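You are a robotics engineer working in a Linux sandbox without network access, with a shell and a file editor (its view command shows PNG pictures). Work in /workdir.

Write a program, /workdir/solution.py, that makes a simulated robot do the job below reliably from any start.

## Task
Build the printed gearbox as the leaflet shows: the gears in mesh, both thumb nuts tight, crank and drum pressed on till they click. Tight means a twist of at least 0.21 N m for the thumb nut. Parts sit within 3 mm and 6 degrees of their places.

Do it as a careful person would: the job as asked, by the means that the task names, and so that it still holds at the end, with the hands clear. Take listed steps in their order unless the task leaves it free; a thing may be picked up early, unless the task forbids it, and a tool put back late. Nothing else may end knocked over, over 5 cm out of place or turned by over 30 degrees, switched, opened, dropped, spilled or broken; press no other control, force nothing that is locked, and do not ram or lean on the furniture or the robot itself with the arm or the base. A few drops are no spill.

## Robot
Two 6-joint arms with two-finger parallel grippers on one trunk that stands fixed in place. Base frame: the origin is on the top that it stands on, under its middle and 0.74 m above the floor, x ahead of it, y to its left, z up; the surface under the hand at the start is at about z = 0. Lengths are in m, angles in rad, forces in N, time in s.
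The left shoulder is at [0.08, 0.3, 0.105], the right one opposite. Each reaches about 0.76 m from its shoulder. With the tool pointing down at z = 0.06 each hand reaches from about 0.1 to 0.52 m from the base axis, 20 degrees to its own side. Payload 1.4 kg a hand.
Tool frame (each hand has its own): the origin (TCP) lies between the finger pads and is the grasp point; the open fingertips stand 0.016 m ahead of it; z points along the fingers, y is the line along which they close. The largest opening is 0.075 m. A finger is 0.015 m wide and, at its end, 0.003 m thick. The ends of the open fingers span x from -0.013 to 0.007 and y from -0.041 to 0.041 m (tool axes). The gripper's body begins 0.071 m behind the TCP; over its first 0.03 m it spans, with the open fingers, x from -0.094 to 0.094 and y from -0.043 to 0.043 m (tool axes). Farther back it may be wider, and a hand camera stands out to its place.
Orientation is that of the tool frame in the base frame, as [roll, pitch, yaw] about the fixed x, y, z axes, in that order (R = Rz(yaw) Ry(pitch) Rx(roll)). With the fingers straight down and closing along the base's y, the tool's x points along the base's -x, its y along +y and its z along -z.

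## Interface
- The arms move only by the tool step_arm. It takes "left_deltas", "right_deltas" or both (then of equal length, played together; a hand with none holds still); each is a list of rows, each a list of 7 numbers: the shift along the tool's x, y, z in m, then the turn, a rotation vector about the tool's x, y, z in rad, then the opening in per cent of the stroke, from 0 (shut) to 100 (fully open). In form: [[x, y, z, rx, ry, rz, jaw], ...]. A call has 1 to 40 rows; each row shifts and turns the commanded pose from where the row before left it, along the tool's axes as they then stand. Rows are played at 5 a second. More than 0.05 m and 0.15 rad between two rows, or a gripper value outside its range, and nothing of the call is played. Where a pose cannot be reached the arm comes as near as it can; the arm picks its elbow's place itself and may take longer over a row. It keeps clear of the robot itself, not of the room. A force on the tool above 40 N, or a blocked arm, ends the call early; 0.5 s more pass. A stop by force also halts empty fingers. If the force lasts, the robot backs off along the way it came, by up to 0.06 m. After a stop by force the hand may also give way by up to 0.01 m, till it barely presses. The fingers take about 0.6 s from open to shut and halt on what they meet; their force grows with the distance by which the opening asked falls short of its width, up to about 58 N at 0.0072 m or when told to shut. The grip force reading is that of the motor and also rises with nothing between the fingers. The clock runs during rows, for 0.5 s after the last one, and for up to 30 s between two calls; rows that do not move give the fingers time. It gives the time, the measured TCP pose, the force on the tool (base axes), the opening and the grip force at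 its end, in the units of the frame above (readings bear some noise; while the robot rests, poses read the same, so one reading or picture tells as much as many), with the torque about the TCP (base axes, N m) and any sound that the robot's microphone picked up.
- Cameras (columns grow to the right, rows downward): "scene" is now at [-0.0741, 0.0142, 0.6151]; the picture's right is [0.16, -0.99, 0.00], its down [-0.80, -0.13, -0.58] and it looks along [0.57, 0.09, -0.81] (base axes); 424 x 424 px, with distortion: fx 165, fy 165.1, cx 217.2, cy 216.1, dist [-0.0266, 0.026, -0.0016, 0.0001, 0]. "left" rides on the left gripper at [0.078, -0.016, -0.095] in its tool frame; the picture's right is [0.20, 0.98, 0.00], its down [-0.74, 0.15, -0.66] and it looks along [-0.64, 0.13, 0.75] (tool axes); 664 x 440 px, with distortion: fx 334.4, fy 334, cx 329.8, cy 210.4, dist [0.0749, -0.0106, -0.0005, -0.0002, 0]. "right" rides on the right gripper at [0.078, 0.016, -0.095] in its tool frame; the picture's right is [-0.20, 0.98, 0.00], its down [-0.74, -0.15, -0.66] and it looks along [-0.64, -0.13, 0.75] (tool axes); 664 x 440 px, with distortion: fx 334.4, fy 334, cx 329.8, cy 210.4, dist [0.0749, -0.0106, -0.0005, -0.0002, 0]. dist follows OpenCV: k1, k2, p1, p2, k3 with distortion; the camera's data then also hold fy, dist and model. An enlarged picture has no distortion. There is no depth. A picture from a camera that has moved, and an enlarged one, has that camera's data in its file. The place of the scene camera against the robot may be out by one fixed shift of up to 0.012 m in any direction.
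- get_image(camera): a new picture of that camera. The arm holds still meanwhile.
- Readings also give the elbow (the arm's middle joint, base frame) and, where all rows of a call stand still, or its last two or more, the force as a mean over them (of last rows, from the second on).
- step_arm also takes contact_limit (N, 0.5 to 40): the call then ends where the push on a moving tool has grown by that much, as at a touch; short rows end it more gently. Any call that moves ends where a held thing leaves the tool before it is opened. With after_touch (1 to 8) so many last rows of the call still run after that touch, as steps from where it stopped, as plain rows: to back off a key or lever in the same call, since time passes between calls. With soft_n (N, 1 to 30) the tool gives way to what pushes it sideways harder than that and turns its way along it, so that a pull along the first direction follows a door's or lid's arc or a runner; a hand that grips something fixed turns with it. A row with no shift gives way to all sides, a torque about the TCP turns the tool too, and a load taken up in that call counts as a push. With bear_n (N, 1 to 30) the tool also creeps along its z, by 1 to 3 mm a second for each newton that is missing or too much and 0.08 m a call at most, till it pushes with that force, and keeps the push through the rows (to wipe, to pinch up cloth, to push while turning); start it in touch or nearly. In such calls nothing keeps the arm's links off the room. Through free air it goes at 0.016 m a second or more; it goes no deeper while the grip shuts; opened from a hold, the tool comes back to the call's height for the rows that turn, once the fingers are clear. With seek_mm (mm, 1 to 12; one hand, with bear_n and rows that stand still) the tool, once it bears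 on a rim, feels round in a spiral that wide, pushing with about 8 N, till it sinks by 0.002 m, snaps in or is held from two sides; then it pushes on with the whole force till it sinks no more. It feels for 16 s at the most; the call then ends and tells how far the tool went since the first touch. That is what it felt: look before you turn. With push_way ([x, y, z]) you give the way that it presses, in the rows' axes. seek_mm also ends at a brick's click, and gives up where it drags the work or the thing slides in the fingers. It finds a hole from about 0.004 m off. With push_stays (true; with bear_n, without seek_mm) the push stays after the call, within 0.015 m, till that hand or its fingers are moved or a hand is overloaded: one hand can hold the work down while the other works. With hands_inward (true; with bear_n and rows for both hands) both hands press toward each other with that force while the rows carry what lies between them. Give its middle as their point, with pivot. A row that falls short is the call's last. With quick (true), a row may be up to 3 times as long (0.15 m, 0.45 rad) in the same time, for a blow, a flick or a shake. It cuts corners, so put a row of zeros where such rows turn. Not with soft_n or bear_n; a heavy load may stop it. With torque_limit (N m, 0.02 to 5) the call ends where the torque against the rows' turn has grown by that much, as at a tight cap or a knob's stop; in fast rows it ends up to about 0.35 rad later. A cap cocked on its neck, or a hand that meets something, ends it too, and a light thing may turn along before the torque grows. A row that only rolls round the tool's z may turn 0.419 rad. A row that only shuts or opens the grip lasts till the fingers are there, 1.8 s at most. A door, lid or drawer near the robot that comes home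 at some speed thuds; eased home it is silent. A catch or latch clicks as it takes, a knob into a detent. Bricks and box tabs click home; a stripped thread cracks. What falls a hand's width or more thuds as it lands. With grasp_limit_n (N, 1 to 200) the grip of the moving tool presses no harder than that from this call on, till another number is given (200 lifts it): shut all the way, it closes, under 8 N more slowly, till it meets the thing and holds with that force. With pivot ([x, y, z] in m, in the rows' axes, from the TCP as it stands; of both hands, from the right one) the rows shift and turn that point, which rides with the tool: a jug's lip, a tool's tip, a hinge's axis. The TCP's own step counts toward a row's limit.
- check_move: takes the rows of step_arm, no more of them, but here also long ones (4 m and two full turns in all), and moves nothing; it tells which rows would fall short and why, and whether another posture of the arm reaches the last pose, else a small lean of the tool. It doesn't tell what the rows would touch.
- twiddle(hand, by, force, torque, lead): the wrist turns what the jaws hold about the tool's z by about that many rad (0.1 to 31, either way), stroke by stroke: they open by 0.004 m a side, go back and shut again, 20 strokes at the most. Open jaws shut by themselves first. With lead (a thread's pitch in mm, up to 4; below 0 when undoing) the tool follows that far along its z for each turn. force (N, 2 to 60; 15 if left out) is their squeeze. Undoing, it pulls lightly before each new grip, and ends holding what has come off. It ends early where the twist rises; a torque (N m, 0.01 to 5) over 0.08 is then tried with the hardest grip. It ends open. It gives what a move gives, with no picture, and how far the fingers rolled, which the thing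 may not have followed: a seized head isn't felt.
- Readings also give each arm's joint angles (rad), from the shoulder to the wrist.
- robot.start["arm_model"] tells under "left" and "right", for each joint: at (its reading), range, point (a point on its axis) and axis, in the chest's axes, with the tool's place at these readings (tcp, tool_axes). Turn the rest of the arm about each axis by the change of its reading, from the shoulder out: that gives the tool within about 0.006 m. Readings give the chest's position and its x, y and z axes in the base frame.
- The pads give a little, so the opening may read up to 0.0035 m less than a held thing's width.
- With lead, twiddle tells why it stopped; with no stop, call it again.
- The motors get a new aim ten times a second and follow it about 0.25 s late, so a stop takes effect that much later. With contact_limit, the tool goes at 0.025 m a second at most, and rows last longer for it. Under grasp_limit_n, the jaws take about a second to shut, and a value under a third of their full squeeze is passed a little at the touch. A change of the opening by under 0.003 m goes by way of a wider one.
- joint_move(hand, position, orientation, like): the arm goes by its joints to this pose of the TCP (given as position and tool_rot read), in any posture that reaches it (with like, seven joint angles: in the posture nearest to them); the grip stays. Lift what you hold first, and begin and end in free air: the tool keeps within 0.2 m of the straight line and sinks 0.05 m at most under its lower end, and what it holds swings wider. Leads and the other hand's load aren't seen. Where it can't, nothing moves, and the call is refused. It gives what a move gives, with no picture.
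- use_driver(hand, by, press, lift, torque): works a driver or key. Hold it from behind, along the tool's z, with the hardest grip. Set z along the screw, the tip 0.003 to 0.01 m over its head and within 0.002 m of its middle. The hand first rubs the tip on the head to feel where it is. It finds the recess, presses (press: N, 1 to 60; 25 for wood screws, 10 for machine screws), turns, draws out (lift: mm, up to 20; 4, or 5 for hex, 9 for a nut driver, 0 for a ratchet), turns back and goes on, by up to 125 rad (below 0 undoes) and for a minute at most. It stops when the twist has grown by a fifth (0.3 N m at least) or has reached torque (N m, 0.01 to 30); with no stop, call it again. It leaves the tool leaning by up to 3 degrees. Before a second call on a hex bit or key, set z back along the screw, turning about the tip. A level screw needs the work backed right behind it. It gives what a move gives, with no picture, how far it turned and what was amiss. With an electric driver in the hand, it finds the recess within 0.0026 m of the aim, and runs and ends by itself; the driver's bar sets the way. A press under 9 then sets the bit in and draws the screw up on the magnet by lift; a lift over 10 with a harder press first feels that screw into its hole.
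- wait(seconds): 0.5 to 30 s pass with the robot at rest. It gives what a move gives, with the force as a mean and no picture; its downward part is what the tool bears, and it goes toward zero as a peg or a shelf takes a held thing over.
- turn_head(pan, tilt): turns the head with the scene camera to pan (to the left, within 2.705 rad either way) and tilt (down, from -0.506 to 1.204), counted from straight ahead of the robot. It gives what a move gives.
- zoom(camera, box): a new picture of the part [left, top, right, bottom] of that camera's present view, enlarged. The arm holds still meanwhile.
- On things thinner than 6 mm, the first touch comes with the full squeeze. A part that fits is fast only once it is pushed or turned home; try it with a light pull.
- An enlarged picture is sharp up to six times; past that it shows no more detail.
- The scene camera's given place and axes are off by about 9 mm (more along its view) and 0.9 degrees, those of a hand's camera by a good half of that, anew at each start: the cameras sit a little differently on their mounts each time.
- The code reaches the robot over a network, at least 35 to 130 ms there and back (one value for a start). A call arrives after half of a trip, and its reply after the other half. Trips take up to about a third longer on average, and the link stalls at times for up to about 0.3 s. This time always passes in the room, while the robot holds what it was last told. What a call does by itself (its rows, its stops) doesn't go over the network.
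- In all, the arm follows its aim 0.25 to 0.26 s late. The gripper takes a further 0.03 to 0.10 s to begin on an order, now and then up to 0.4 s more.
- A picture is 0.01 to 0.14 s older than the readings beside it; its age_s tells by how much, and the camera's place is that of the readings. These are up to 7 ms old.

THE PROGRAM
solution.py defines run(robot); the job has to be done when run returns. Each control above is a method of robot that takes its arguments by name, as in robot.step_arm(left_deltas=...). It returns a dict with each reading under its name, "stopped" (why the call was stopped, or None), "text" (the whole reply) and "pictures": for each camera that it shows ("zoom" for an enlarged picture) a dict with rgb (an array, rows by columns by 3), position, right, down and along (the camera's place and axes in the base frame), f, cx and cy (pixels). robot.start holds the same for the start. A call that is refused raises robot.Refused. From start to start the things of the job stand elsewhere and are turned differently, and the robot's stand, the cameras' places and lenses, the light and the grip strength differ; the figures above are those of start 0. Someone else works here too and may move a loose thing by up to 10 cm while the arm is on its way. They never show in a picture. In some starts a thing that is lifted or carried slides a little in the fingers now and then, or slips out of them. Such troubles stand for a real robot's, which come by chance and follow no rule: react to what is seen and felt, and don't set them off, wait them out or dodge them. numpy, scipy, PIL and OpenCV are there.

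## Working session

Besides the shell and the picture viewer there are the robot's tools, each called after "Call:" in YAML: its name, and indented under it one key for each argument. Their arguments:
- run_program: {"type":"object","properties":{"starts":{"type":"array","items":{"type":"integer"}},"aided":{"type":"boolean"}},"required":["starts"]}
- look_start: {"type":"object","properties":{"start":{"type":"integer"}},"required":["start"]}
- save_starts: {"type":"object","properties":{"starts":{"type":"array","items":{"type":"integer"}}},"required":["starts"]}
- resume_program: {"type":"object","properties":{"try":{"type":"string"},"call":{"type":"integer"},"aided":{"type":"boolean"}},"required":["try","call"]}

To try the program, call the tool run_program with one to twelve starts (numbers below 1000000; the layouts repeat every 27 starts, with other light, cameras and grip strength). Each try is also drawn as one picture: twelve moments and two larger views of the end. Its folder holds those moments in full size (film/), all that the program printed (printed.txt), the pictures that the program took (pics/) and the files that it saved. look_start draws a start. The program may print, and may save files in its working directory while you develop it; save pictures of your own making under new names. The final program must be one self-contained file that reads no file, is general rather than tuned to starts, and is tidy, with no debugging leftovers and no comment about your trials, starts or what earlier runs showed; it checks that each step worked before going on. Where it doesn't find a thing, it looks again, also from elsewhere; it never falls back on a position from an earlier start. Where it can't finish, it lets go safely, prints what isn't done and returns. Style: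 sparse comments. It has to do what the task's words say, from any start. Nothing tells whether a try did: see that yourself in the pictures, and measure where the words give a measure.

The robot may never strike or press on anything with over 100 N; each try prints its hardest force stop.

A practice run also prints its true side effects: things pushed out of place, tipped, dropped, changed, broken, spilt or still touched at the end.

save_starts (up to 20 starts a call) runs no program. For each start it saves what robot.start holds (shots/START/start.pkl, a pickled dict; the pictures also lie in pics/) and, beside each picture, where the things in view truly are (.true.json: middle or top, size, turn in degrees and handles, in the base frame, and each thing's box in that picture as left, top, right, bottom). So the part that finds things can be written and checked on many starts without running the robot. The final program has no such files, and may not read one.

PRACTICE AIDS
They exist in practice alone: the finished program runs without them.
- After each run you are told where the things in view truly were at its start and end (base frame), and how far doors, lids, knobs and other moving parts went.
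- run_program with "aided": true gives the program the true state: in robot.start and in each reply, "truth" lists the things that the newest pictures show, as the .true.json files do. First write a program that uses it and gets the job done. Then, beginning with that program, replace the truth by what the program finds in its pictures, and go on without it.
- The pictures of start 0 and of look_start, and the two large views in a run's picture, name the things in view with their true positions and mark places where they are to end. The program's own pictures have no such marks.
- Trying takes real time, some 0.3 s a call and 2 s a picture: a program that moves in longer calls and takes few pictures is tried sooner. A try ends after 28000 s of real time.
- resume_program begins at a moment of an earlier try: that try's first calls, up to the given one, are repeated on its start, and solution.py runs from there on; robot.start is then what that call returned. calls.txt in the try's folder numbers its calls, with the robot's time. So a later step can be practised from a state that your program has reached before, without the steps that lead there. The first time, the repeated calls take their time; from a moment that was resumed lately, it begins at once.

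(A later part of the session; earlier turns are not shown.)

Call:
run_program:
  starts: [17,18,19,20,21,22,23,24,25,26]
  aided: false

```text
start 17: the program ran to its end; ended at 1155 s after 715 calls; force stops 0; side effects: none; picture: runs/039_start17/film.png
truly, at the start (base frame, m): gearbox base middle [0.333, 0.082, 0.033], turned -77.0 degrees; pillar middle [0.221, -0.034, 0.017], turned -51.0 degrees; pillar middle [0.189, -0.094, 0.017], turned 14.0 degrees; pillar middle [0.311, -0.204, 0.017], turned 101.0 degrees; pillar middle [0.224, -0.188, 0.017], turned 123.0 degrees; long spacer middle [0.123, -0.165, 0.011], turned -51.0 degrees; double gear middle [0.163, 0.137, 0.011], turned -171.0 degrees; double gear middle [0.169, 0.224, 0.011], turned 140.0 degrees; input pinion middle [0.205, 0.357, 0.028], turned -63.0 degrees; output gear middle [0.31, 0.273, 0.017], turned 55.0 degrees; gearbox cover middle [0.528, -0.152, 0.004], turned 24.0 degrees; thumb nut middle [0.369, -0.159, 0.007], turned 13.0 degrees; thumb nut middle [0.268, -0.116, 0.007], turned 113.0 degrees; crank middle [0.472, 0.304, 0.015], turned 63.0 degrees; winding drum middle [0.448, 0.064, 0.009], turned -171.0 degrees; burnt hot end middle [0.435, -0.365, 0.007], turned -90.0 degrees
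truly, at the end (base frame, m): gearbox base middle [0.332, 0.082, 0.033], turned -77.0 degrees; double gear middle [0.328, 0.1, 0.023], turned -143.0 degrees; double gear middle [0.337, 0.063, 0.034], turned 82.0 degrees; output gear middle [0.345, 0.026, 0.051], turned 77.0 degrees; gearbox cover middle [0.333, 0.082, 0.05], turned 103.0 degrees; thumb nut middle [0.372, -0.017, 0.061], turned 56.0 degrees; thumb nut middle [0.293, 0.18, 0.061], turned 126.0 degrees; crank middle [0.323, 0.126, 0.073], turned -77.0 degrees; winding drum middle [0.345, 0.026, 0.067], turned -140.0 degrees; new hot end middle [0.305, -0.33, 0.007], turned -90.0 degrees; burnt hot end middle [0.435, -0.365, 0.007], turned -90.0 degrees; print head stand middle [0.315, -0.475, 0.026], turned -90.0 degrees
The gearbox is built.

start 18: the program ran to its end; ended at 1145 s after 637 calls; force stops 0; side effects: none; picture: runs/039_start18/film.png
truly, at the start (base frame, m): gearbox base middle [0.282, -0.03, 0.033], turned 96.0 degrees; pillar middle [0.567, -0.147, 0.017], turned -31.0 degrees; pillar middle [0.228, -0.267, 0.017], turned -148.0 degrees; pillar middle [0.263, -0.207, 0.017], turned 86.0 degrees; pillar middle [0.423, -0.271, 0.017], turned -19.0 degrees; short spacer middle [0.386, -0.205, 0.006], turned 174.0 degrees; short spacer middle [0.353, -0.259, 0.006], turned -50.0 degrees; long spacer middle [0.493, -0.193, 0.011], turned 56.0 degrees; double gear middle [0.188, 0.199, 0.011], turned 5.0 degrees; double gear middle [0.385, 0.245, 0.011], turned -60.0 degrees; input pinion middle [0.483, 0.278, 0.028], turned 111.0 degrees; output gear middle [0.255, 0.303, 0.017], turned -95.0 degrees; gearbox cover middle [0.446, 0.021, 0.004],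 turned 97.0 degrees; thumb nut middle [0.13, 0.077, 0.007], turned -99.0 degrees; thumb nut middle [0.491, -0.14, 0.007], turned 40.0 degrees; crank middle [0.171, -0.006, 0.015], turned -126.0 degrees
truly, at the end (base frame, m): gearbox base middle [0.283, -0.03, 0.033], turned 96.0 degrees; double gear middle [0.284, -0.049, 0.023], turned 28.0 degrees; double gear middle [0.281, -0.011, 0.034], turned -90.0 degrees; input pinion middle [0.289, -0.087, 0.04], turned 94.0 degrees; output gear middle [0.276, 0.027, 0.051], turned -171.0 degrees; gearbox cover middle [0.283, -0.031, 0.05], turned 96.0 degrees; thumb nut middle [0.31, -0.133, 0.061], turned -125.0 degrees; thumb nut middle [0.255, 0.073, 0.061], turned 28.0 degrees; crank middle [0.287, -0.075, 0.073], turned 96.0 degrees; winding drum middle [0.276, 0.027, 0.067], turned -6.0 degrees; new hot end middle [0.305, -0.33, 0.007], turned -90.0 degrees; print head stand middle [0.315, -0.475, 0.026], turned -90.0 degrees; burnt hot end middle [0.435, -0.365, 0.007], turned -90.0 degrees; cooling fan middle [0.445, -0.45, 0.005], turned -90.0 degrees
The gearbox is built.

start 19: the program ran to its end; ended at 1121 s after 651 calls; force stops 0; side effects: none; picture: runs/039_start19/film.png
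truly, at the start (base frame, m): gearbox base middle [0.327, 0.226, 0.033], turned -94.0 degrees; pillar middle [0.105, 0.021, 0.017], turned 159.0 degrees; pillar middle [0.484, 0.057, 0.017], turned -116.0 degrees; pillar middle [0.229, 0.103, 0.017], turned 93.0 degrees; pillar middle [0.263, -0.062, 0.017], turned -24.0 degrees; short spacer middle [0.481, 0.008, 0.006], turned -95.0 degrees; short spacer middle [0.063, 0.081, 0.006], turned -35.0 degrees; long spacer middle [0.504, 0.15, 0.011], turned -99.0 degrees; double gear middle [0.113, 0.489, 0.011], turned -177.0 degrees; double gear middle [0.195, 0.227, 0.011], turned 144.0 degrees; input pinion middle [0.4, 0.392, 0.028], turned 67.0 degrees; output gear middle [0.305, 0.435, 0.017], turned -32.0 degrees; gearbox cover middle [0.447, 0.216, 0.004], turned -90.0 degrees; thumb nut middle [0.537, 0.042, 0.007], turned -160.0 degrees; thumb nut middle [0.317, -0.003, 0.007], turned -132.0 degrees; crank middle [0.471, 0.597, 0.015], turned 35.0 degrees
truly, at the end (base frame, m): gearbox base middle [0.327, 0.226, 0.033], turned -94.0 degrees; pillar middle [0.337, 0.12, 0.029], turned -60.0 degrees; pillar middle [0.303, 0.122, 0.029], turned 122.0 degrees; pillar middle [0.317, 0.332, 0.029], turned 14.0 degrees; long spacer middle [0.323, 0.169, 0.023], turned -97.0 degrees; double gear middle [0.326, 0.207, 0.034], turned 101.0 degrees; double gear middle [0.328, 0.245, 0.023], turned 20.0 degrees; input pinion middle [0.331, 0.283, 0.04], turned 2.0 degrees; output gear middle [0.323, 0.169, 0.051], turned -11.0 degrees; gearbox cover middle [0.327, 0.226, 0.05], turned -94.0 degrees; thumb nut middle [0.337, 0.12, 0.061], turned -137.0 degrees; thumb nut middle [0.317, 0.332, 0.061], turned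 -139.0 degrees; crank middle [0.33, 0.271, 0.073], turned -93.0 degrees; winding drum middle [0.323, 0.169, 0.067], turned -76.0 degrees; print head stand middle [0.315, -0.275, 0.026], turned -90.0 degrees; clamp nut middle [0.445, -0.32, 0.007], turned -90.0 degrees
The gearbox is built.

start 20: the program ran to its end; ended at 1033 s after 593 calls; force stops 0; side effects: none; picture: runs/039_start20/film.png
truly, at the start (base frame, m): gearbox base middle [0.323, 0.22, 0.033], turned -83.0 degrees; pillar middle [0.411, 0.044, 0.017], turned 177.0 degrees; pillar middle [0.222, 0.232, 0.017], turned -12.0 degrees; pillar middle [0.235, 0.189, 0.017], turned 71.0 degrees; pillar middle [0.382, -0.024, 0.017], turned 46.0 degrees; short spacer middle [0.568, 0.135, 0.006], turned -116.0 degrees; short spacer middle [0.117, 0.073, 0.006], turned 65.0 degrees; long spacer middle [0.494, 0.209, 0.011], turned 11.0 degrees; double gear middle [0.202, 0.083, 0.011], turned -62.0 degrees; input pinion middle [0.375, 0.413, 0.028], turned 121.0 degrees; output gear middle [0.415, 0.513, 0.017], turned 120.0 degrees; gearbox cover middle [0.431, 0.216, 0.004], turned -90.0 degrees; thumb nut middle [0.496, 0.274, 0.007], turned 134.0 degrees; thumb nut middle [0.087, -0.027, 0.007], turned 37.0 degrees; winding drum middle [0.189, 0.305, 0.009], turned 81.0 degrees; clamp nut middle [0.445, -0.32, 0.007], turned -90.0 degrees
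truly, at the end (base frame, m): gearbox base middle [0.323, 0.219, 0.033], turned -83.0 degrees; pillar middle [0.32, 0.113, 0.029], turned 101.0 degrees; short spacer middle [0.32, 0.239, 0.04], turned -58.0 degrees; long spacer middle [0.33, 0.163, 0.023], turned -59.0 degrees; double gear middle [0.325, 0.201, 0.034], turned -68.0 degrees; double gear middle [0.321, 0.239, 0.023], turned 139.0 degrees; input pinion middle [0.316, 0.276, 0.04], turned 85.0 degrees; output gear middle [0.33, 0.163, 0.051], turned 125.0 degrees; gearbox cover middle [0.323, 0.22, 0.05], turned -83.0 degrees; thumb nut middle [0.353, 0.117, 0.061], turned -101.0 degrees; thumb nut middle [0.293, 0.321, 0.061], turned 38.0 degrees; crank middle [0.317, 0.264, 0.073], turned -83.0 degrees; winding drum middle [0.33, 0.163, 0.067], turned 178.0 degrees; print head stand middle [0.315, -0.275, 0.026], turned -90.0 degrees; clamp nut middle [0.445, -0.32, 0.007], turned -90.0 degrees; new hot end middle [0.305, -0.13, 0.007], turned -90.0 degrees
The gearbox is built.

start 21: the program ran to its end; ended at 1353 s after 823 calls; force stops 0; side effects: none; picture: runs/039_start21/film.png
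truly, at the start (base frame, m): gearbox base middle [0.268, 0.056, 0.033], turned -91.0 degrees; pillar middle [0.169, -0.045, 0.017], turned -115.0 degrees; pillar middle [0.266, -0.206, 0.017], turned 67.0 degrees; pillar middle [0.556, -0.131, 0.017], turned 33.0 degrees; pillar middle [0.49, -0.099, 0.017], turned 23.0 degrees; short spacer middle [0.354, -0.136, 0.006], turned 150.0 degrees; short spacer middle [0.172, 0.088, 0.006], turned 122.0 degrees; long spacer middle [0.21, -0.209, 0.011], turned -66.0 degrees; double gear middle [0.286, 0.31, 0.011], turned -107.0 degrees; double gear middle [0.127, 0.176, 0.011], turned 118.0 degrees; input pinion middle [0.244, 0.237, 0.028], turned -55.0 degrees; output gear middle [0.2, 0.326, 0.017], turned -69.0 degrees; gearbox cover middle [0.39, 0.137, 0.004], turned -84.0 degrees; thumb nut middle [0.195, -0.257, 0.007], turned 48.0 degrees; thumb nut middle [0.149, 0.02, 0.007], turned 136.0 degrees; crank middle [0.315, 0.382, 0.015], turned -14.0 degrees
truly, at the end (base frame, m): gearbox base middle [0.268, 0.056, 0.033], turned -91.0 degrees; double gear middle [0.268, 0.075, 0.023], turned 167.0 degrees; double gear middle [0.268, 0.037, 0.034], turned 67.0 degrees; output gear middle [0.267, -0.001, 0.051], turned 27.0 degrees; gearbox cover middle [0.267, 0.056, 0.05], turned -91.0 degrees; thumb nut middle [0.283, -0.049, 0.061], turned -111.0 degrees; thumb nut middle [0.252, 0.161, 0.061], turned 168.0 degrees; crank middle [0.269, 0.101, 0.073], turned -90.0 degrees; winding drum middle [0.267, -0.001, 0.067], turned 8.0 degrees; new hot end middle [0.255, -0.33, 0.007], turned -90.0 degrees; burnt hot end middle [0.385, -0.365, 0.007], turned -90.0 degrees; print head stand middle [0.265,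 -0.475, 0.026], turned -90.0 degrees; cooling fan middle [0.395, -0.45, 0.005], turned -90.0 degrees
The gearbox is built.

start 22: the program ran to its end; ended at 1054 s after 605 calls; force stops 1, the hardest at 40 N; side effects: none; picture: runs/039_start22/film.png
truly, at the start (base frame, m): gearbox base middle [0.277, 0.009, 0.033], turned -90.0 degrees; pillar middle [0.451, -0.034, 0.017], turned 46.0 degrees; pillar middle [0.374, -0.263, 0.017], turned -149.0 degrees; pillar middle [0.354, -0.196, 0.017], turned 175.0 degrees; pillar middle [0.201, 0.108, 0.017], turned 153.0 degrees; short spacer middle [0.143, -0.154, 0.006], turned -138.0 degrees; long spacer middle [0.289, -0.274, 0.011], turned -51.0 degrees; double gear middle [0.114, 0.084, 0.011], turned -135.0 degrees; double gear middle [0.244, 0.342, 0.011], turned -42.0 degrees; input pinion middle [0.214, 0.264, 0.028], turned -38.0 degrees; output gear middle [0.378, 0.272, 0.017], turned -13.0 degrees; gearbox cover middle [0.374, 0.032, 0.004], turned -86.0 degrees; thumb nut middle [0.183, -0.018, 0.007], turned 103.0 degrees; thumb nut middle [0.065, -0.076, 0.007], turned -180.0 degrees; crank middle [0.237, 0.21, 0.015], turned 166.0 degrees; winding drum middle [0.339, 0.362, 0.009], turned -53.0 degrees
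truly, at the end (base frame, m): gearbox base middle [0.277, 0.009, 0.033], turned -90.0 degrees; pillar middle [0.26, 0.115, 0.029], turned 77.0 degrees; double gear middle [0.277, 0.028, 0.023], turned -168.0 degrees; double gear middle [0.277, -0.01, 0.034], turned -69.0 degrees; output gear middle [0.277, -0.048, 0.051], turned 26.0 degrees; gearbox cover middle [0.277, 0.009, 0.05], turned -90.0 degrees; thumb nut middle [0.294, -0.096, 0.061], turned -14.0 degrees; thumb nut middle [0.26, 0.114, 0.061], turned -151.0 degrees; crank middle [0.277, 0.054, 0.073], turned -90.0 degrees; winding drum middle [0.277, -0.048, 0.067], turned 24.0 degrees; new hot end middle [0.255, -0.33, 0.007], turned -90.0 degrees; burnt hot end middle [0.385, -0.365, 0.007], turned -90.0 degrees; print head stand middle [0.265, -0.475, 0.026], turned -90.0 degrees; cooling fan middle [0.395, -0.45, 0.005], turned -90.0 degrees
The gearbox is built.

start 23: the program ran to its end; ended at 1093 s after 602 calls; force stops 0; side effects: none; picture: runs/039_start23/film.png
truly, at the start (base frame, m): gearbox base middle [0.306, 0.003, 0.033], turned -81.0 degrees; pillar middle [0.366, -0.18, 0.017], turned -159.0 degrees; pillar middle [0.318, -0.201, 0.017], turned 99.0 degrees; pillar middle [0.494, 0.033, 0.017], turned -145.0 degrees; pillar middle [0.172, -0.185, 0.017], turned -130.0 degrees; short spacer middle [0.309, -0.251, 0.006], turned -159.0 degrees; short spacer middle [0.199, -0.023, 0.006], turned 178.0 degrees; long spacer middle [0.272, -0.157, 0.011], turned 150.0 degrees; double gear middle [0.232, 0.198, 0.011], turned 2.0 degrees; double gear middle [0.25, 0.306, 0.011], turned -10.0 degrees; input pinion middle [0.519, -0.095, 0.028], turned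 152.0 degrees; output gear middle [0.425, 0.188, 0.017], turned -29.0 degrees; gearbox cover middle [0.422, 0.016, 0.004], turned -87.0 degrees; thumb nut middle [0.133, -0.005, 0.007], turned 82.0 degrees; thumb nut middle [0.39, -0.242, 0.007], turned 60.0 degrees; crank middle [0.379, 0.282, 0.015], turned -62.0 degrees
truly, at the end (base frame, m): gearbox base middle [0.306, 0.003, 0.033], turned -81.0 degrees; pillar middle [0.305, -0.104, 0.029], turned -91.0 degrees; pillar middle [0.272, 0.105, 0.029], turned -120.0 degrees; double gear middle [0.309, -0.016, 0.034], turned -67.0 degrees; double gear middle [0.303, 0.022, 0.023], turned -109.0 degrees; output gear middle [0.315, -0.053, 0.051], turned 38.0 degrees; gearbox cover middle [0.306, 0.003, 0.05], turned -81.0 degrees; thumb nut middle [0.272, 0.104, 0.061], turned 107.0 degrees; thumb nut middle [0.339, -0.098, 0.061], turned 88.0 degrees; crank middle [0.299, 0.048, 0.073], turned -81.0 degrees; winding drum middle [0.315, -0.053, 0.067], turned 147.0 degrees; new hot end middle [0.305, -0.33, 0.007], turned -90.0 degrees; burnt hot end middle [0.435, -0.365, 0.007], turned -90.0 degrees; print head stand middle [0.315, -0.475, 0.026], turned -90.0 degrees
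The gearbox is built.

start 24: the program ran to its end; ended at 1261 s after 754 calls; force stops 0; side effects: none; picture: runs/039_start24/film.png
truly, at the start (base frame, m): gearbox base middle [0.332, -0.018, 0.033], turned -86.0 degrees; pillar middle [0.394, -0.188, 0.017], turned 161.0 degrees; pillar middle [0.421, 0.208, 0.017], turned 44.0 degrees; pillar middle [0.586, -0.093, 0.017], turned -158.0 degrees; pillar middle [0.325, -0.241, 0.017], turned -44.0 degrees; short spacer middle [0.447, -0.253, 0.006], turned 103.0 degrees; short spacer middle [0.248, -0.112, 0.006], turned 33.0 degrees; long spacer middle [0.237, 0.033, 0.011], turned -81.0 degrees; double gear middle [0.284, 0.198, 0.011], turned -111.0 degrees; double gear middle [0.364, 0.32, 0.011], turned -36.0 degrees; input pinion middle [0.486, 0.248, 0.028], turned 5.0 degrees; output gear middle [0.111, 0.125, 0.017], turned 120.0 degrees; gearbox cover middle [0.43, 0.035, 0.004], turned -90.0 degrees; thumb nut middle [0.234, 0.116, 0.007], turned -158.0 degrees; thumb nut middle [0.391, -0.271, 0.007], turned 60.0 degrees; crank middle [0.278, 0.337, 0.015], turned 72.0 degrees
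truly, at the end (base frame, m): gearbox base middle [0.332, -0.018, 0.033], turned -86.0 degrees; pillar middle [0.323, -0.124, 0.029], turned -139.0 degrees; pillar middle [0.308, 0.086, 0.029], turned -10.0 degrees; double gear middle [0.331, 0.001, 0.023], turned 160.0 degrees; double gear middle [0.334, -0.037, 0.034], turned -102.0 degrees; input pinion middle [0.328, 0.039, 0.04], turned 34.0 degrees; output gear middle [0.336, -0.075, 0.051], turned 174.0 degrees; gearbox cover middle [0.332, -0.017, 0.05], turned -86.0 degrees; thumb nut middle [0.307, 0.085, 0.061], turned 160.0 degrees; thumb nut middle [0.357, -0.121, 0.061], turned 142.0 degrees; crank middle [0.329, 0.027, 0.073], turned -86.0 degrees; winding drum middle [0.336, -0.075, 0.067], turned 58.0 degrees; new hot end middle [0.305, -0.33, 0.007], turned -90.0 degrees; burnt hot end middle [0.435, -0.365, 0.007], turned -90.0 degrees; print head stand middle [0.315, -0.475, 0.026], turned -90.0 degrees
The gearbox is built.

start 25: the program ran to its end; ended at 1642 s after 1025 calls; force stops 1, the hardest at 40 N; side effects: none; picture: runs/039_start25/film.png
truly, at the start (base frame, m): gearbox base middle [0.32, 0.08, 0.033], turned -87.0 degrees; pillar middle [0.084, -0.12, 0.017], turned -18.0 degrees; pillar middle [0.377, -0.107, 0.017], turned 125.0 degrees; pillar middle [0.474, -0.206, 0.017], turned -28.0 degrees; pillar middle [0.288, -0.233, 0.017], turned 98.0 degrees; long spacer middle [0.174, -0.143, 0.011], turned 34.0 degrees; double gear middle [0.372, 0.323, 0.011], turned 78.0 degrees; double gear middle [0.1, 0.155, 0.011], turned 145.0 degrees; input pinion middle [0.443, -0.113, 0.028], turned -61.0 degrees; output gear middle [0.196, -0.046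, 0.017], turned -172.0 degrees; gearbox cover middle [0.425, 0.05, 0.004], turned -89.0 degrees; thumb nut middle [0.588, -0.095, 0.007], turned -87.0 degrees; thumb nut middle [0.273, -0.142, 0.007], turned -160.0 degrees; crank middle [0.264, 0.349, 0.015], turned 61.0 degrees; winding drum middle [0.225, 0.125, 0.009], turned 60.0 degrees; burnt hot end middle [0.435, -0.365, 0.007], turned -90.0 degrees
truly, at the end (base frame, m): gearbox base middle [0.319, 0.079, 0.033], turned -88.0 degrees; pillar middle [0.298, 0.184, 0.029], turned -49.0 degrees; double gear middle [0.318, 0.098, 0.023], turned -19.0 degrees; double gear middle [0.319, 0.061, 0.034], turned 114.0 degrees; output gear middle [0.321, 0.022, 0.051], turned -134.0 degrees; gearbox cover middle [0.319, 0.079, 0.05], turned -88.0 degrees; thumb nut middle [0.34, -0.025, 0.061], turned -121.0 degrees; thumb nut middle [0.298, 0.184, 0.061], turned -155.0 degrees; crank middle [0.317, 0.124, 0.073], turned -87.0 degrees; winding drum middle [0.321, 0.022, 0.067], turned -109.0 degrees; new hot end middle [0.305, -0.33, 0.007], turned -90.0 degrees; print head stand middle [0.315, -0.475, 0.026], turned -90.0 degrees; burnt hot end middle [0.435, -0.365, 0.007], turned -90.0 degrees
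The gearbox is built.

start 26: the program ran to its end; ended at 1221 s after 696 calls; force stops 0; side effects: none; picture: runs/039_start26/film.png
truly, at the start (base frame, m): gearbox base middle [0.298, 0.065, 0.033], turned -89.0 degrees; pillar middle [0.209, 0.142, 0.017], turned 60.0 degrees; pillar middle [0.497, -0.17, 0.017], turned 32.0 degrees; pillar middle [0.233, -0.091, 0.017], turned 165.0 degrees; pillar middle [0.277, -0.155, 0.017], turned 153.0 degrees; short spacer middle [0.133, 0.143, 0.006], turned -94.0 degrees; short spacer middle [0.072, -0.084, 0.006], turned 156.0 degrees; long spacer middle [0.538, -0.103, 0.011], turned -8.0 degrees; double gear middle [0.18, 0.287, 0.011], turned 21.0 degrees; double gear middle [0.315, 0.351, 0.011], turned -64.0 degrees; input pinion middle [0.497, 0.103, 0.028], turned -7.0 degrees; output gear middle [0.423, 0.191, 0.017], turned 54.0 degrees; gearbox cover middle [0.408, 0.012, 0.004], turned -85.0 degrees; thumb nut middle [0.296, -0.11, 0.007], turned 2.0 degrees; thumb nut middle [0.484, -0.043, 0.007], turned -138.0 degrees; crank middle [0.459, 0.298, 0.015], turned -72.0 degrees
truly, at the end (base frame, m): gearbox base middle [0.298, 0.065, 0.033], turned -89.0 degrees; double gear middle [0.298, 0.046, 0.034], turned -143.0 degrees; double gear middle [0.297, 0.084, 0.023], turned -125.0 degrees; input pinion middle [0.296, 0.122, 0.04], turned -53.0 degrees; output gear middle [0.298, 0.008, 0.051], turned 118.0 degrees; gearbox cover middle [0.298, 0.064, 0.05], turned -89.0 degrees; thumb nut middle [0.279, 0.17, 0.061], turned 15.0 degrees; thumb nut middle [0.316, -0.04, 0.061], turned -125.0 degrees; crank middle [0.297, 0.11, 0.073], turned -89.0 degrees; winding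 drum middle [0.298, 0.008, 0.067], turned 76.0 degrees; new hot end middle [0.305, -0.33, 0.007], turned -90.0 degrees; print head stand middle [0.315, -0.475, 0.026], turned -90.0 degrees; burnt hot end middle [0.435, -0.365, 0.007], turned -90.0 degrees
The gearbox is built.
```

```bash
cd /workdir; ls runs/039_start22 runs/039_start22/film; ls runs/039_start22/pics | wc -l; head -c 1200 runs/039_start22/calls.txt; echo ...; grep -n -i "force\|torque\|heard\|snap" runs/039_start22/calls.txt | cut -c1-260 | tail -12; df -h . | tail -1
```

```text
runs/039_start22:
calls.txt
film
film.png
pics
printed.txt
solution.py

runs/039_start22/film:
00_0s.png
01_38s.png
02_87s.png
03_125s.png
04_175s.png
05_247s.png
06_345s.png
07_475s.png
08_663s.png
09_781s.png
10_928s.png
11_1054s.png
256
1 3.7 s step_arm
2 7.3 s step_arm
3 7.4 s zoom
4 7.5 s zoom
5 7.6 s zoom
6 7.7 s zoom
7 7.8 s zoom
8 7.9 s zoom
9 8.0 s zoom
10 8.1 s zoom
11 8.2 s zoom
12 8.3 s zoom
13 11.2 s check_move
14 14.7 s step_arm
15 14.7 s zoom
16 17.2 s check_move
17 20.1 s step_arm
18 20.1 s zoom
19 21.5 s check_move
20 26.2 s step_arm
21 26.3 s zoom
22 27.8 s check_move
23 32.9 s step_arm
24 33.0 s check_move
25 36.4 s step_arm
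26 36.5 s zoom
27 38.4 s check_move
28 40.8 s step_arm
29 40.9 s zoom
30 42.6 s check_move
31 47.2 s step_arm
32 47.3 s zoom
33 65.6 s check_move
34 71.2 s step_arm
35 71.4 s check_move
36 75.0 s step_arm
37 75.1 s zoom
38 76.5 s step_arm
39 76.5 s zoom
40 78.5 s step_arm
41 79.6 s step_arm
42 81.4 s step_arm
43 81.7 s check_move
44 85.3 s step_arm
45 85.3 s zoom
46 85.5 s zoom
47 87.1 s step_arm
48 88.3 s step_arm
49 89.5 s step_arm
50 90.9 s step_arm
51 92.3 s step_arm
52 94.1 s step_arm
53 95.9 s step_arm
54 97.7 s step_arm
55 97.8 s zoom
56 98.2 s zoom
57 99.3 s check_move
58 101.9 s step_arm
59 102.0 s zoom
60 103.3 s step_arm
61 103.4 s zoom
62 105.0 s step_arm
63 106.1 s step_arm
64 107.3 s step_arm
65 108.5 s step_arm
66 109.7 s step_arm
67 110.5 s step_arm
68 112.3 s s...
/dev/vda        252G   14G   68G  17% /
```

View /workdir/runs/039_start25/film.png

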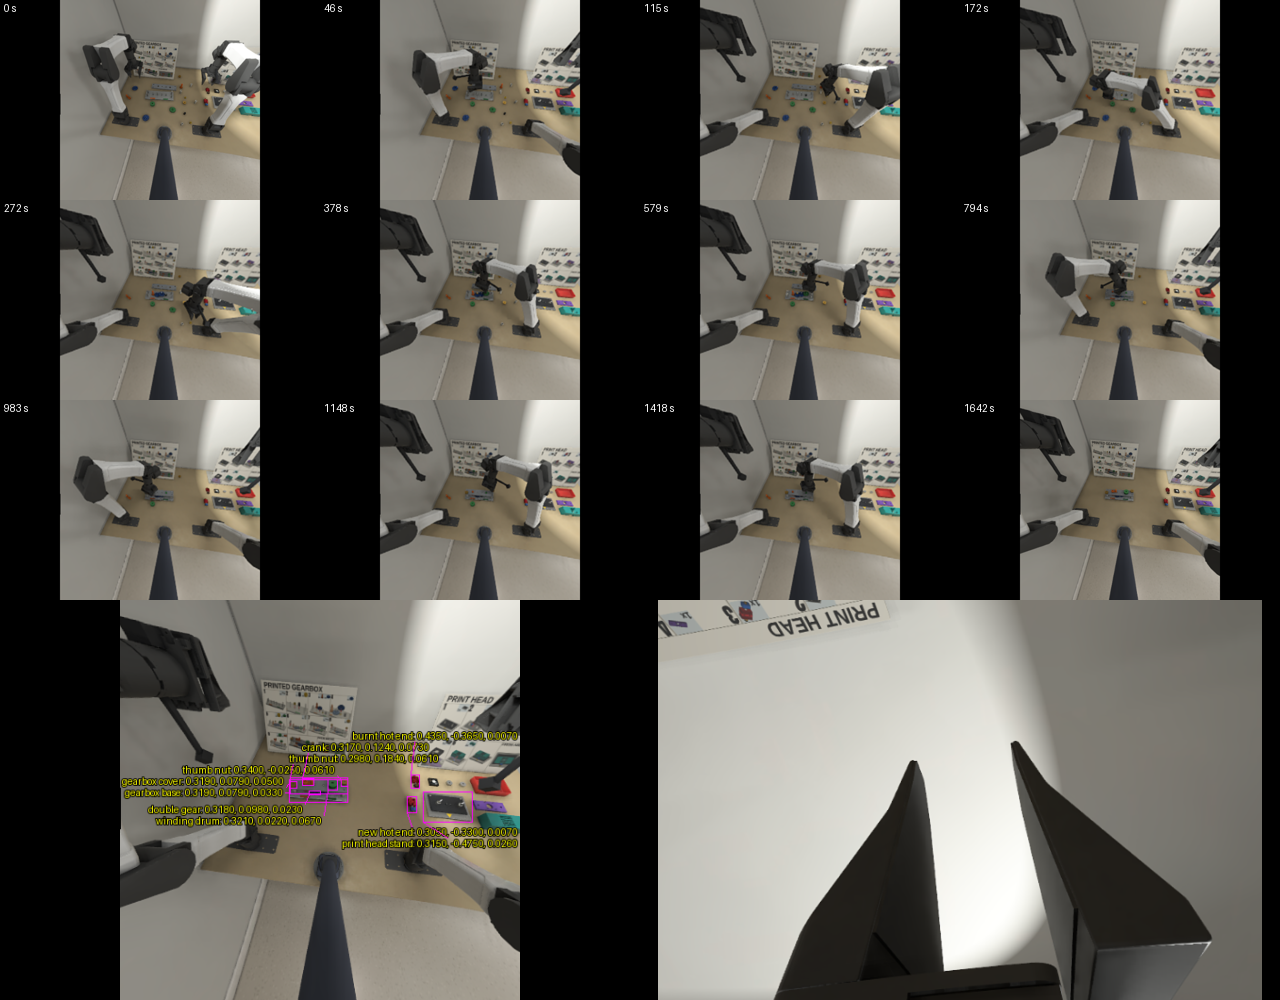

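```bash
cd /workdir && for d in runs/03[4-8]_start*; do if grep -q "DONE" $d/log.txt; then echo "$(basename $d) snaps: $(grep -c 'heard: snap' $d/log.txt) | $(grep '  snug' $d/log.txt | sed 's/^.*snug //' | awk '{printf "%s:%s ", $1, $NF}' | cut -c1-100) | idle $(grep '  stroke' $d/log.txt | awk '{print $6}' | sort -n | awk '{a[NR]=$1} END{print a[1],a[int(NR/2)],a[NR]}')"; fi; done; ls runs/039_start25/pics | tail -8
```

```text
034_start29 snaps: 2 | 2202:0.53] 2196:0.48]  | idle 0.00 0.06 0.10
034_start32 snaps: 2 | 2202:0.62] 384:0.06] 1200:0.07] 2220:0.61]  | idle 0.02 0.06 0.12
034_start34 snaps: 2 | 2196:0.51] 594:0.09] 726:0.06] 2226:0.48]  | idle 0.03 0.07 0.09
034_start38 snaps: 2 | 282:0.02] 2196:[0.46] 198:0.04] 2208:0.46]  | idle 0.02 0.05 0.08
034_start39 snaps: 2 | 246:0.05] 504:0.06] 2322:0.48] 2196:0.46]  | idle 0.03 0.06 0.10
034_start41 snaps: 2 | 2202:0.48] 2208:0.39] 12:0.52]  | idle 0.03 0.06 0.39
034_start42 snaps: 2 | 2196:0.47] 2190:0.46]  | idle 0.02 0.06 0.11
037_start57 snaps: 2 | 30:0.51] 192:0.09] 2220:0.48]  | idle 0.03 0.06 0.10
037_start59 snaps: 2 | 36:0.5] 180:0.07] 336:0.07] 516:0.04] 2196:[0.47]  | idle 0.00 0.07 0.11
037_start61 snaps: 2 | 2196:0.46] 2202:0.51]  | idle 0.01 0.06 0.10
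037_start68 snaps: 2 | 2202:0.48] 2202:0.5]  | idle 0.01 0.05 0.09
038_start81 snaps: 2 | 2202:0.51] 480:0.07] 948:0.07] 2190:0.48]  | idle 0.03 0.05 0.10
038_start82 snaps: 2 | 2190:0.46] 474:0.02] 2184:0.46]  | idle 0.02 0.05 0.08
038_start83 snaps: 2 | 2202:0.6] 2328:0.51]  | idle 0.04 0.07 0.24
038_start84 snaps: 2 | 2202:0.54] 2202:0.48]  | idle 0.04 0.06 0.11
038_start86 snaps: 2 | 426:0.09] 654:0.08] 2208:0.7] 630:0.07] 1008:0.11] 2058:0.07] 2208:0.53]  | idle 0.03 0.07 0.11
038_start90 snaps: 2 | 234:0.06] 1644:0.08] 2208:0.56] 894:0.08] 2214:0.48]  | idle 0.03 0.06 0.16
038_start93 snaps: 2 | 924:0.03] 972:0.05] 2256:0.53] 2196:0.46]  | idle 0.03 0.06 0.10
038_start94 snaps: 2 | 2220:0.46] 2214:0.5]  | idle 0.02 0.05 0.14
038_start95 snaps: 2 | 2196:0.46] 1590:0.04] 1650:0.04] 2202:[0.51]  | idle 0.02 0.05 0.09
038_start97 snaps: 2 | 2208:0.48] 2202:0.54]  | idle 0.02 0.06 0.13
862_zoom.json
862_zoom.png
863_zoom.json
863_zoom.png
864_zoom.json
864_zoom.png
867_zoom.json
867_zoom.png
```

```bash
cd /workdir && for s in 57 59; do grep -n "TIGHTEN\|snug\|TROUBLE\|seated thumb\|< step_arm.*[a-z]\{4\}" runs/037_start$s/log.txt | grep -A9 -m1 TIGHTEN | cut -c1-200; echo; done; grep -B3 -A3 "snug 2208" runs/034_start41/log.txt | cut -c1-160 | tail -8
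```

```text
400:[616 901s] TIGHTEN threaded 1 left cost 2.35 arc 240 tilt 0.00
414:[669 1109s]   seated thumb nut share 0.68 n 178 off [-0.   0.3 -3.2 -0.4 -0.3 -0.9] yawsd 0.25 truth [290. 267.  61.] err [0.2 2.6 0.5] yaw 60.0 tilt 0
415:[669 1109s] TROUBLE Trouble('the thumb nut does not screw down') 
416:[669 1109s] TIGHTEN threaded 1 left cost 2.79 arc 120 tilt 0.00
419:[679 1127s]    < step_arm {'torque_limit': 0.24} stopped in row 4 (left hand): the held thing left the tool; the commanded pose is now the measured one 
420:[682 1131s] TROUBLE Stopped('stopped in row 4 (left hand): the held thing left the tool; the commanded pose is now the measured one') 
421:[682 1131s] TIGHTEN threaded 1 left cost 2.79 arc 114 tilt 0.00
425:[695 1145s]   seated thumb nut share 0.71 n 190 off [-0.2  0.3  7.5 -0.1  0.1  0.2] yawsd 0.24 truth [290. 267.  61.] err [-0.1  2.2 -0.2] yaw 51.0 tilt 0
426:[695 1145s] TROUBLE Trouble('the thumb nut does not screw down') 
427:[695 1145s] TIGHTEN threaded 1 left cost 3.25 arc 222 tilt 16.00

376:[613 930s] TIGHTEN threaded 1 left cost 2.31 arc 240 tilt 0.00
390:[666 1117s]   seated thumb nut share 0.75 n 168 off [-0.2  0.2  4.6  0.6  0.1  1.3] yawsd 0.27 truth [265. 186.  61.] err [-1.7  2.2 -1.4] yaw 154.0 tilt 0
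391:[666 1117s] TROUBLE Trouble('the thumb nut does not screw down') 
392:[666 1117s] TIGHTEN threaded 1 left cost 2.86 arc 126 tilt 10.00
395:[676 1136s]    < step_arm {'torque_limit': 0.24} stopped in row 4 (left hand): the torque grew by the amount asked; the commanded pose is now the measured one 
396:[682 1143s]   snug 36 [0.26, 0.33, 0.39, 0.41, 0.45, 0.5]
398:[687 1147s]   seated thumb nut share 0.80 n 171 off [ 0.1 -0.1 -4.1  0.   0.3 -0.4] yawsd 0.24 truth [265. 186.  61.] err [-2.6  1.5  0.5] yaw 126.0 tilt 0
425:[744 1220s]   seated thumb nut share 0.85 n 197 off [-0.4  0.3  0.   0.3  1.   0.2] yawsd 0.24 truth [308. -23.  68.] err [ 1.5  1.8 -0.1] yaw 82.0 tilt 0
426:[744 1220s] TIGHTEN threaded 2 right cost 2.42 arc 240 tilt 8.00
429:[754 1242s]    < step_arm {'torque_limit': 0.24} stopped in row 24 (right hand): the torque grew by the amount asked; the commanded pose is now the measured one 

[699 1194s]   stroke 1944 Tz 0.08 F [0.8 0.  7.7] miss [0.9 0.7 2.5] gap 25.90
[703 1210s]   stroke 2160 Tz 0.08 F [1.2 0.3 4.8] miss [0.7 0.6 2.2] gap 26.20
[707 1220s]    < step_arm {'torque_limit': 0.24} stopped in row 6 (left hand): the torque grew by the amount asked; the commanded pose is now the measured one 
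[715 1231s]   snug 2208 [0.15, 0.16, 0.18, 0.25, 0.26, 0.27, 0.36, 0.39]
[715 1231s]   stroke 2208 Tz 0.39 F [-4.4  1.3 -0.8] miss [5.1 0.6 1.3] gap 26.00
[722 1239s]   base left sigma [0.5 0.5 0.5 2.2 2.3 1.8] share 0.16 support 0.12 n 28 miss [-0.  -0.  -0.1  1.3  1.   0.7]
[722 1239s]   base left sigma [ 0.5  0.5  4.8 16.  16.1  1.8] share 0.85 support 0.43 n 113 miss [-0.   0.4 -1.6  3.  -3.1 -1.3]
```

```bash
cd /workdir && sed -n 408,434p runs/037_start57/log.txt | cut -c1-170; echo; sed -n 385,390p runs/037_start59/log.txt | cut -c1-170; grep -c "does not screw" runs/03[4-8]_start*/log.txt | grep -v ":0"
```

```text
[646 1022s]   stroke 1296 Tz 0.07 F [ 3.3 -4.2  6.9] miss [0.3 0.4 1.1] gap 26.90
[650 1041s]   stroke 1512 Tz 0.04 F [-0.5 -2.   7.3] miss [ 0.3 -0.2  2.2] gap 26.30
[654 1059s]   stroke 1728 Tz 0.03 F [-0.1 -1.5  3.7] miss [0.4 1.8 1.7] gap 26.00
[658 1079s]   stroke 1944 Tz 0.06 F [ 0.2 -1.8  4.1] miss [0.1 0.4 1.3] gap 26.10
[662 1098s]   stroke 2160 Tz 0.09 F [ 1.  -1.6  4.9] miss [0.3 0.1 1.6] gap 26.50
[668 1109s]   base left sigma [0.5 0.4 0.5 2.  2.  1.5] share 0.97 support 0.51 n 96 miss [-0.2  0.1  0.3 -1.6  1.2  0.2]
[669 1109s]   seated thumb nut share 0.68 n 178 off [-0.   0.3 -3.2 -0.4 -0.3 -0.9] yawsd 0.25 truth [290. 267.  61.] err [0.2 2.6 0.5] yaw 60.0 tilt 0
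[669 1109s] TROUBLE Trouble('the thumb nut does not screw down') 
[669 1109s] TIGHTEN threaded 1 left cost 2.79 arc 120 tilt 0.00
[670 1109s]   travel left stops 2 lack 0.00
[672 1118s]   base left sigma [0.4 0.4 0.5 1.6 1.7 1.3] share 0.80 support 0.51 n 156 miss [-0.1 -0.1 -0.2  0.6  0.2  0. ]
[679 1127s]    < step_arm {'torque_limit': 0.24} stopped in row 4 (left hand): the held thing left the tool; the commanded pose is now the measured one 
[682 1131s] TROUBLE Stopped('stopped in row 4 (left hand): the held thing left the tool; the commanded pose is now the measured one') 
[682 1131s] TIGHTEN threaded 1 left cost 2.79 arc 114 tilt 0.00
[683 1131s]   travel left stops 2 lack 0.00
[685 1136s]   base left sigma [0.4 0.4 0.5 1.7 1.8 1.4] share 0.92 support 0.51 n 97 miss [ 0.4 -0.3 -0.3 -0.9  0.3 -0. ]
[694 1145s]   base left sigma [0.4 0.4 0.5 1.8 1.8 1.5] share 0.98 support 0.51 n 112 miss [ 0.4  0.1  0.3 -0.5  1.2 -0.2]
[695 1145s]   seated thumb nut share 0.71 n 190 off [-0.2  0.3  7.5 -0.1  0.1  0.2] yawsd 0.24 truth [290. 267.  61.] err [-0.1  2.2 -0.2] yaw 51.0 tilt 0
[695 1145s] TROUBLE Trouble('the thumb nut does not screw down') 
[695 1145s] TIGHTEN threaded 1 left cost 3.25 arc 222 tilt 16.00
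[696 1145s]   travel left stops 2 lack 0.00
[698 1152s]   base left sigma [0.5 0.4 0.5 1.6 2.2 1.7] share 0.94 support 0.52 n 162 miss [ 0.5  0.2 -0.1 -1.1 -1.  -0.2]
[705 1163s]    < step_arm {'torque_limit': 0.24} stopped in row 5 (left hand): the torque grew by the amount asked; the commanded pose is now the measured one 
[709 1168s]   snug 30 [0.21, 0.39, 0.43, 0.51]
[710 1170s]    < step_arm {} None left hand out of reach, approached as far as the arm can: row 1 (row 1: the arm can't take that pose from this posture; short by 0.0 m a
[713 1172s]   base left sigma [0.4 0.4 0.5 1.8 1.8 1.4] share 0.97 support 0.46 n 61 miss [ 0.2 -0.  -0.2  0.3  1.2 -0.6]
[714 1172s]   seated thumb nut share 0.83 n 192 off [-0.1  0.2  5.7  0.1 -0.4  0.1] yawsd 0.26 truth [290. 267.  61.] err [ 0.7  1.7 -0.7] yaw 29.0 tilt 0

[647 1054s]   stroke 1512 Tz 0.07 F [-2.1 -1.3  5.1] miss [1.  0.3 2.7] gap 26.70
[651 1070s]   stroke 1728 Tz 0.10 F [-1.1 -0.3  5.2] miss [ 0.1 -1.1  1.1] gap 26.10
[655 1088s]   stroke 1944 Tz 0.06 F [ 2.5 -2.6  7.7] miss [ 0.1 -1.1  1.8] gap 26.30
[659 1106s]   stroke 2160 Tz 0.11 F [-0.6 -1.6  5.3] miss [-0.2 -1.2  1.3] gap 26.40
[665 1117s]   base left sigma [0.6 0.6 0.5 2.3 2.3 1.8] share 0.91 support 0.44 n 116 miss [ 0.6 -0.1 -0.2 -1.3  2.3 -1.3]
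[666 1117s]   seated thumb nut share 0.75 n 168 off [-0.2  0.2  4.6  0.6  0.1  1.3] yawsd 0.27 truth [265. 186.  61.] err [-1.7  2.2 -1.4] yaw 154.0 tilt 0
runs/034_start41/log.txt:1
runs/037_start57/log.txt:2
runs/037_start59/log.txt:1
```

```bash
cd /workdir && python3 - <<'EOF'
import glob, cv2, numpy as np
ims=[]
for s in range(17,27):
    f=sorted(glob.glob(f'runs/039_start{s}/pics/*_zoom.png'), key=lambda p:int(p.split('/')[-1].split('_')[0]))
    im=cv2.imread(f[-2]); im=(255*(im/255.)**.75).astype(np.uint8); im=cv2.resize(im,None,fx=.6,fy=.6,interpolation=cv2.INTER_AREA)
    cv2.putText(im,str(s),(5,20),0,.7,(0,255,255),2); ims.append(im)
ims+= [0*ims[0]]*2
cv2.imwrite('pics/a.png',np.vstack([np.hstack(ims[k:k+4]) for k in (0,4,8)]))
EOF
```

```text
(no output)
```

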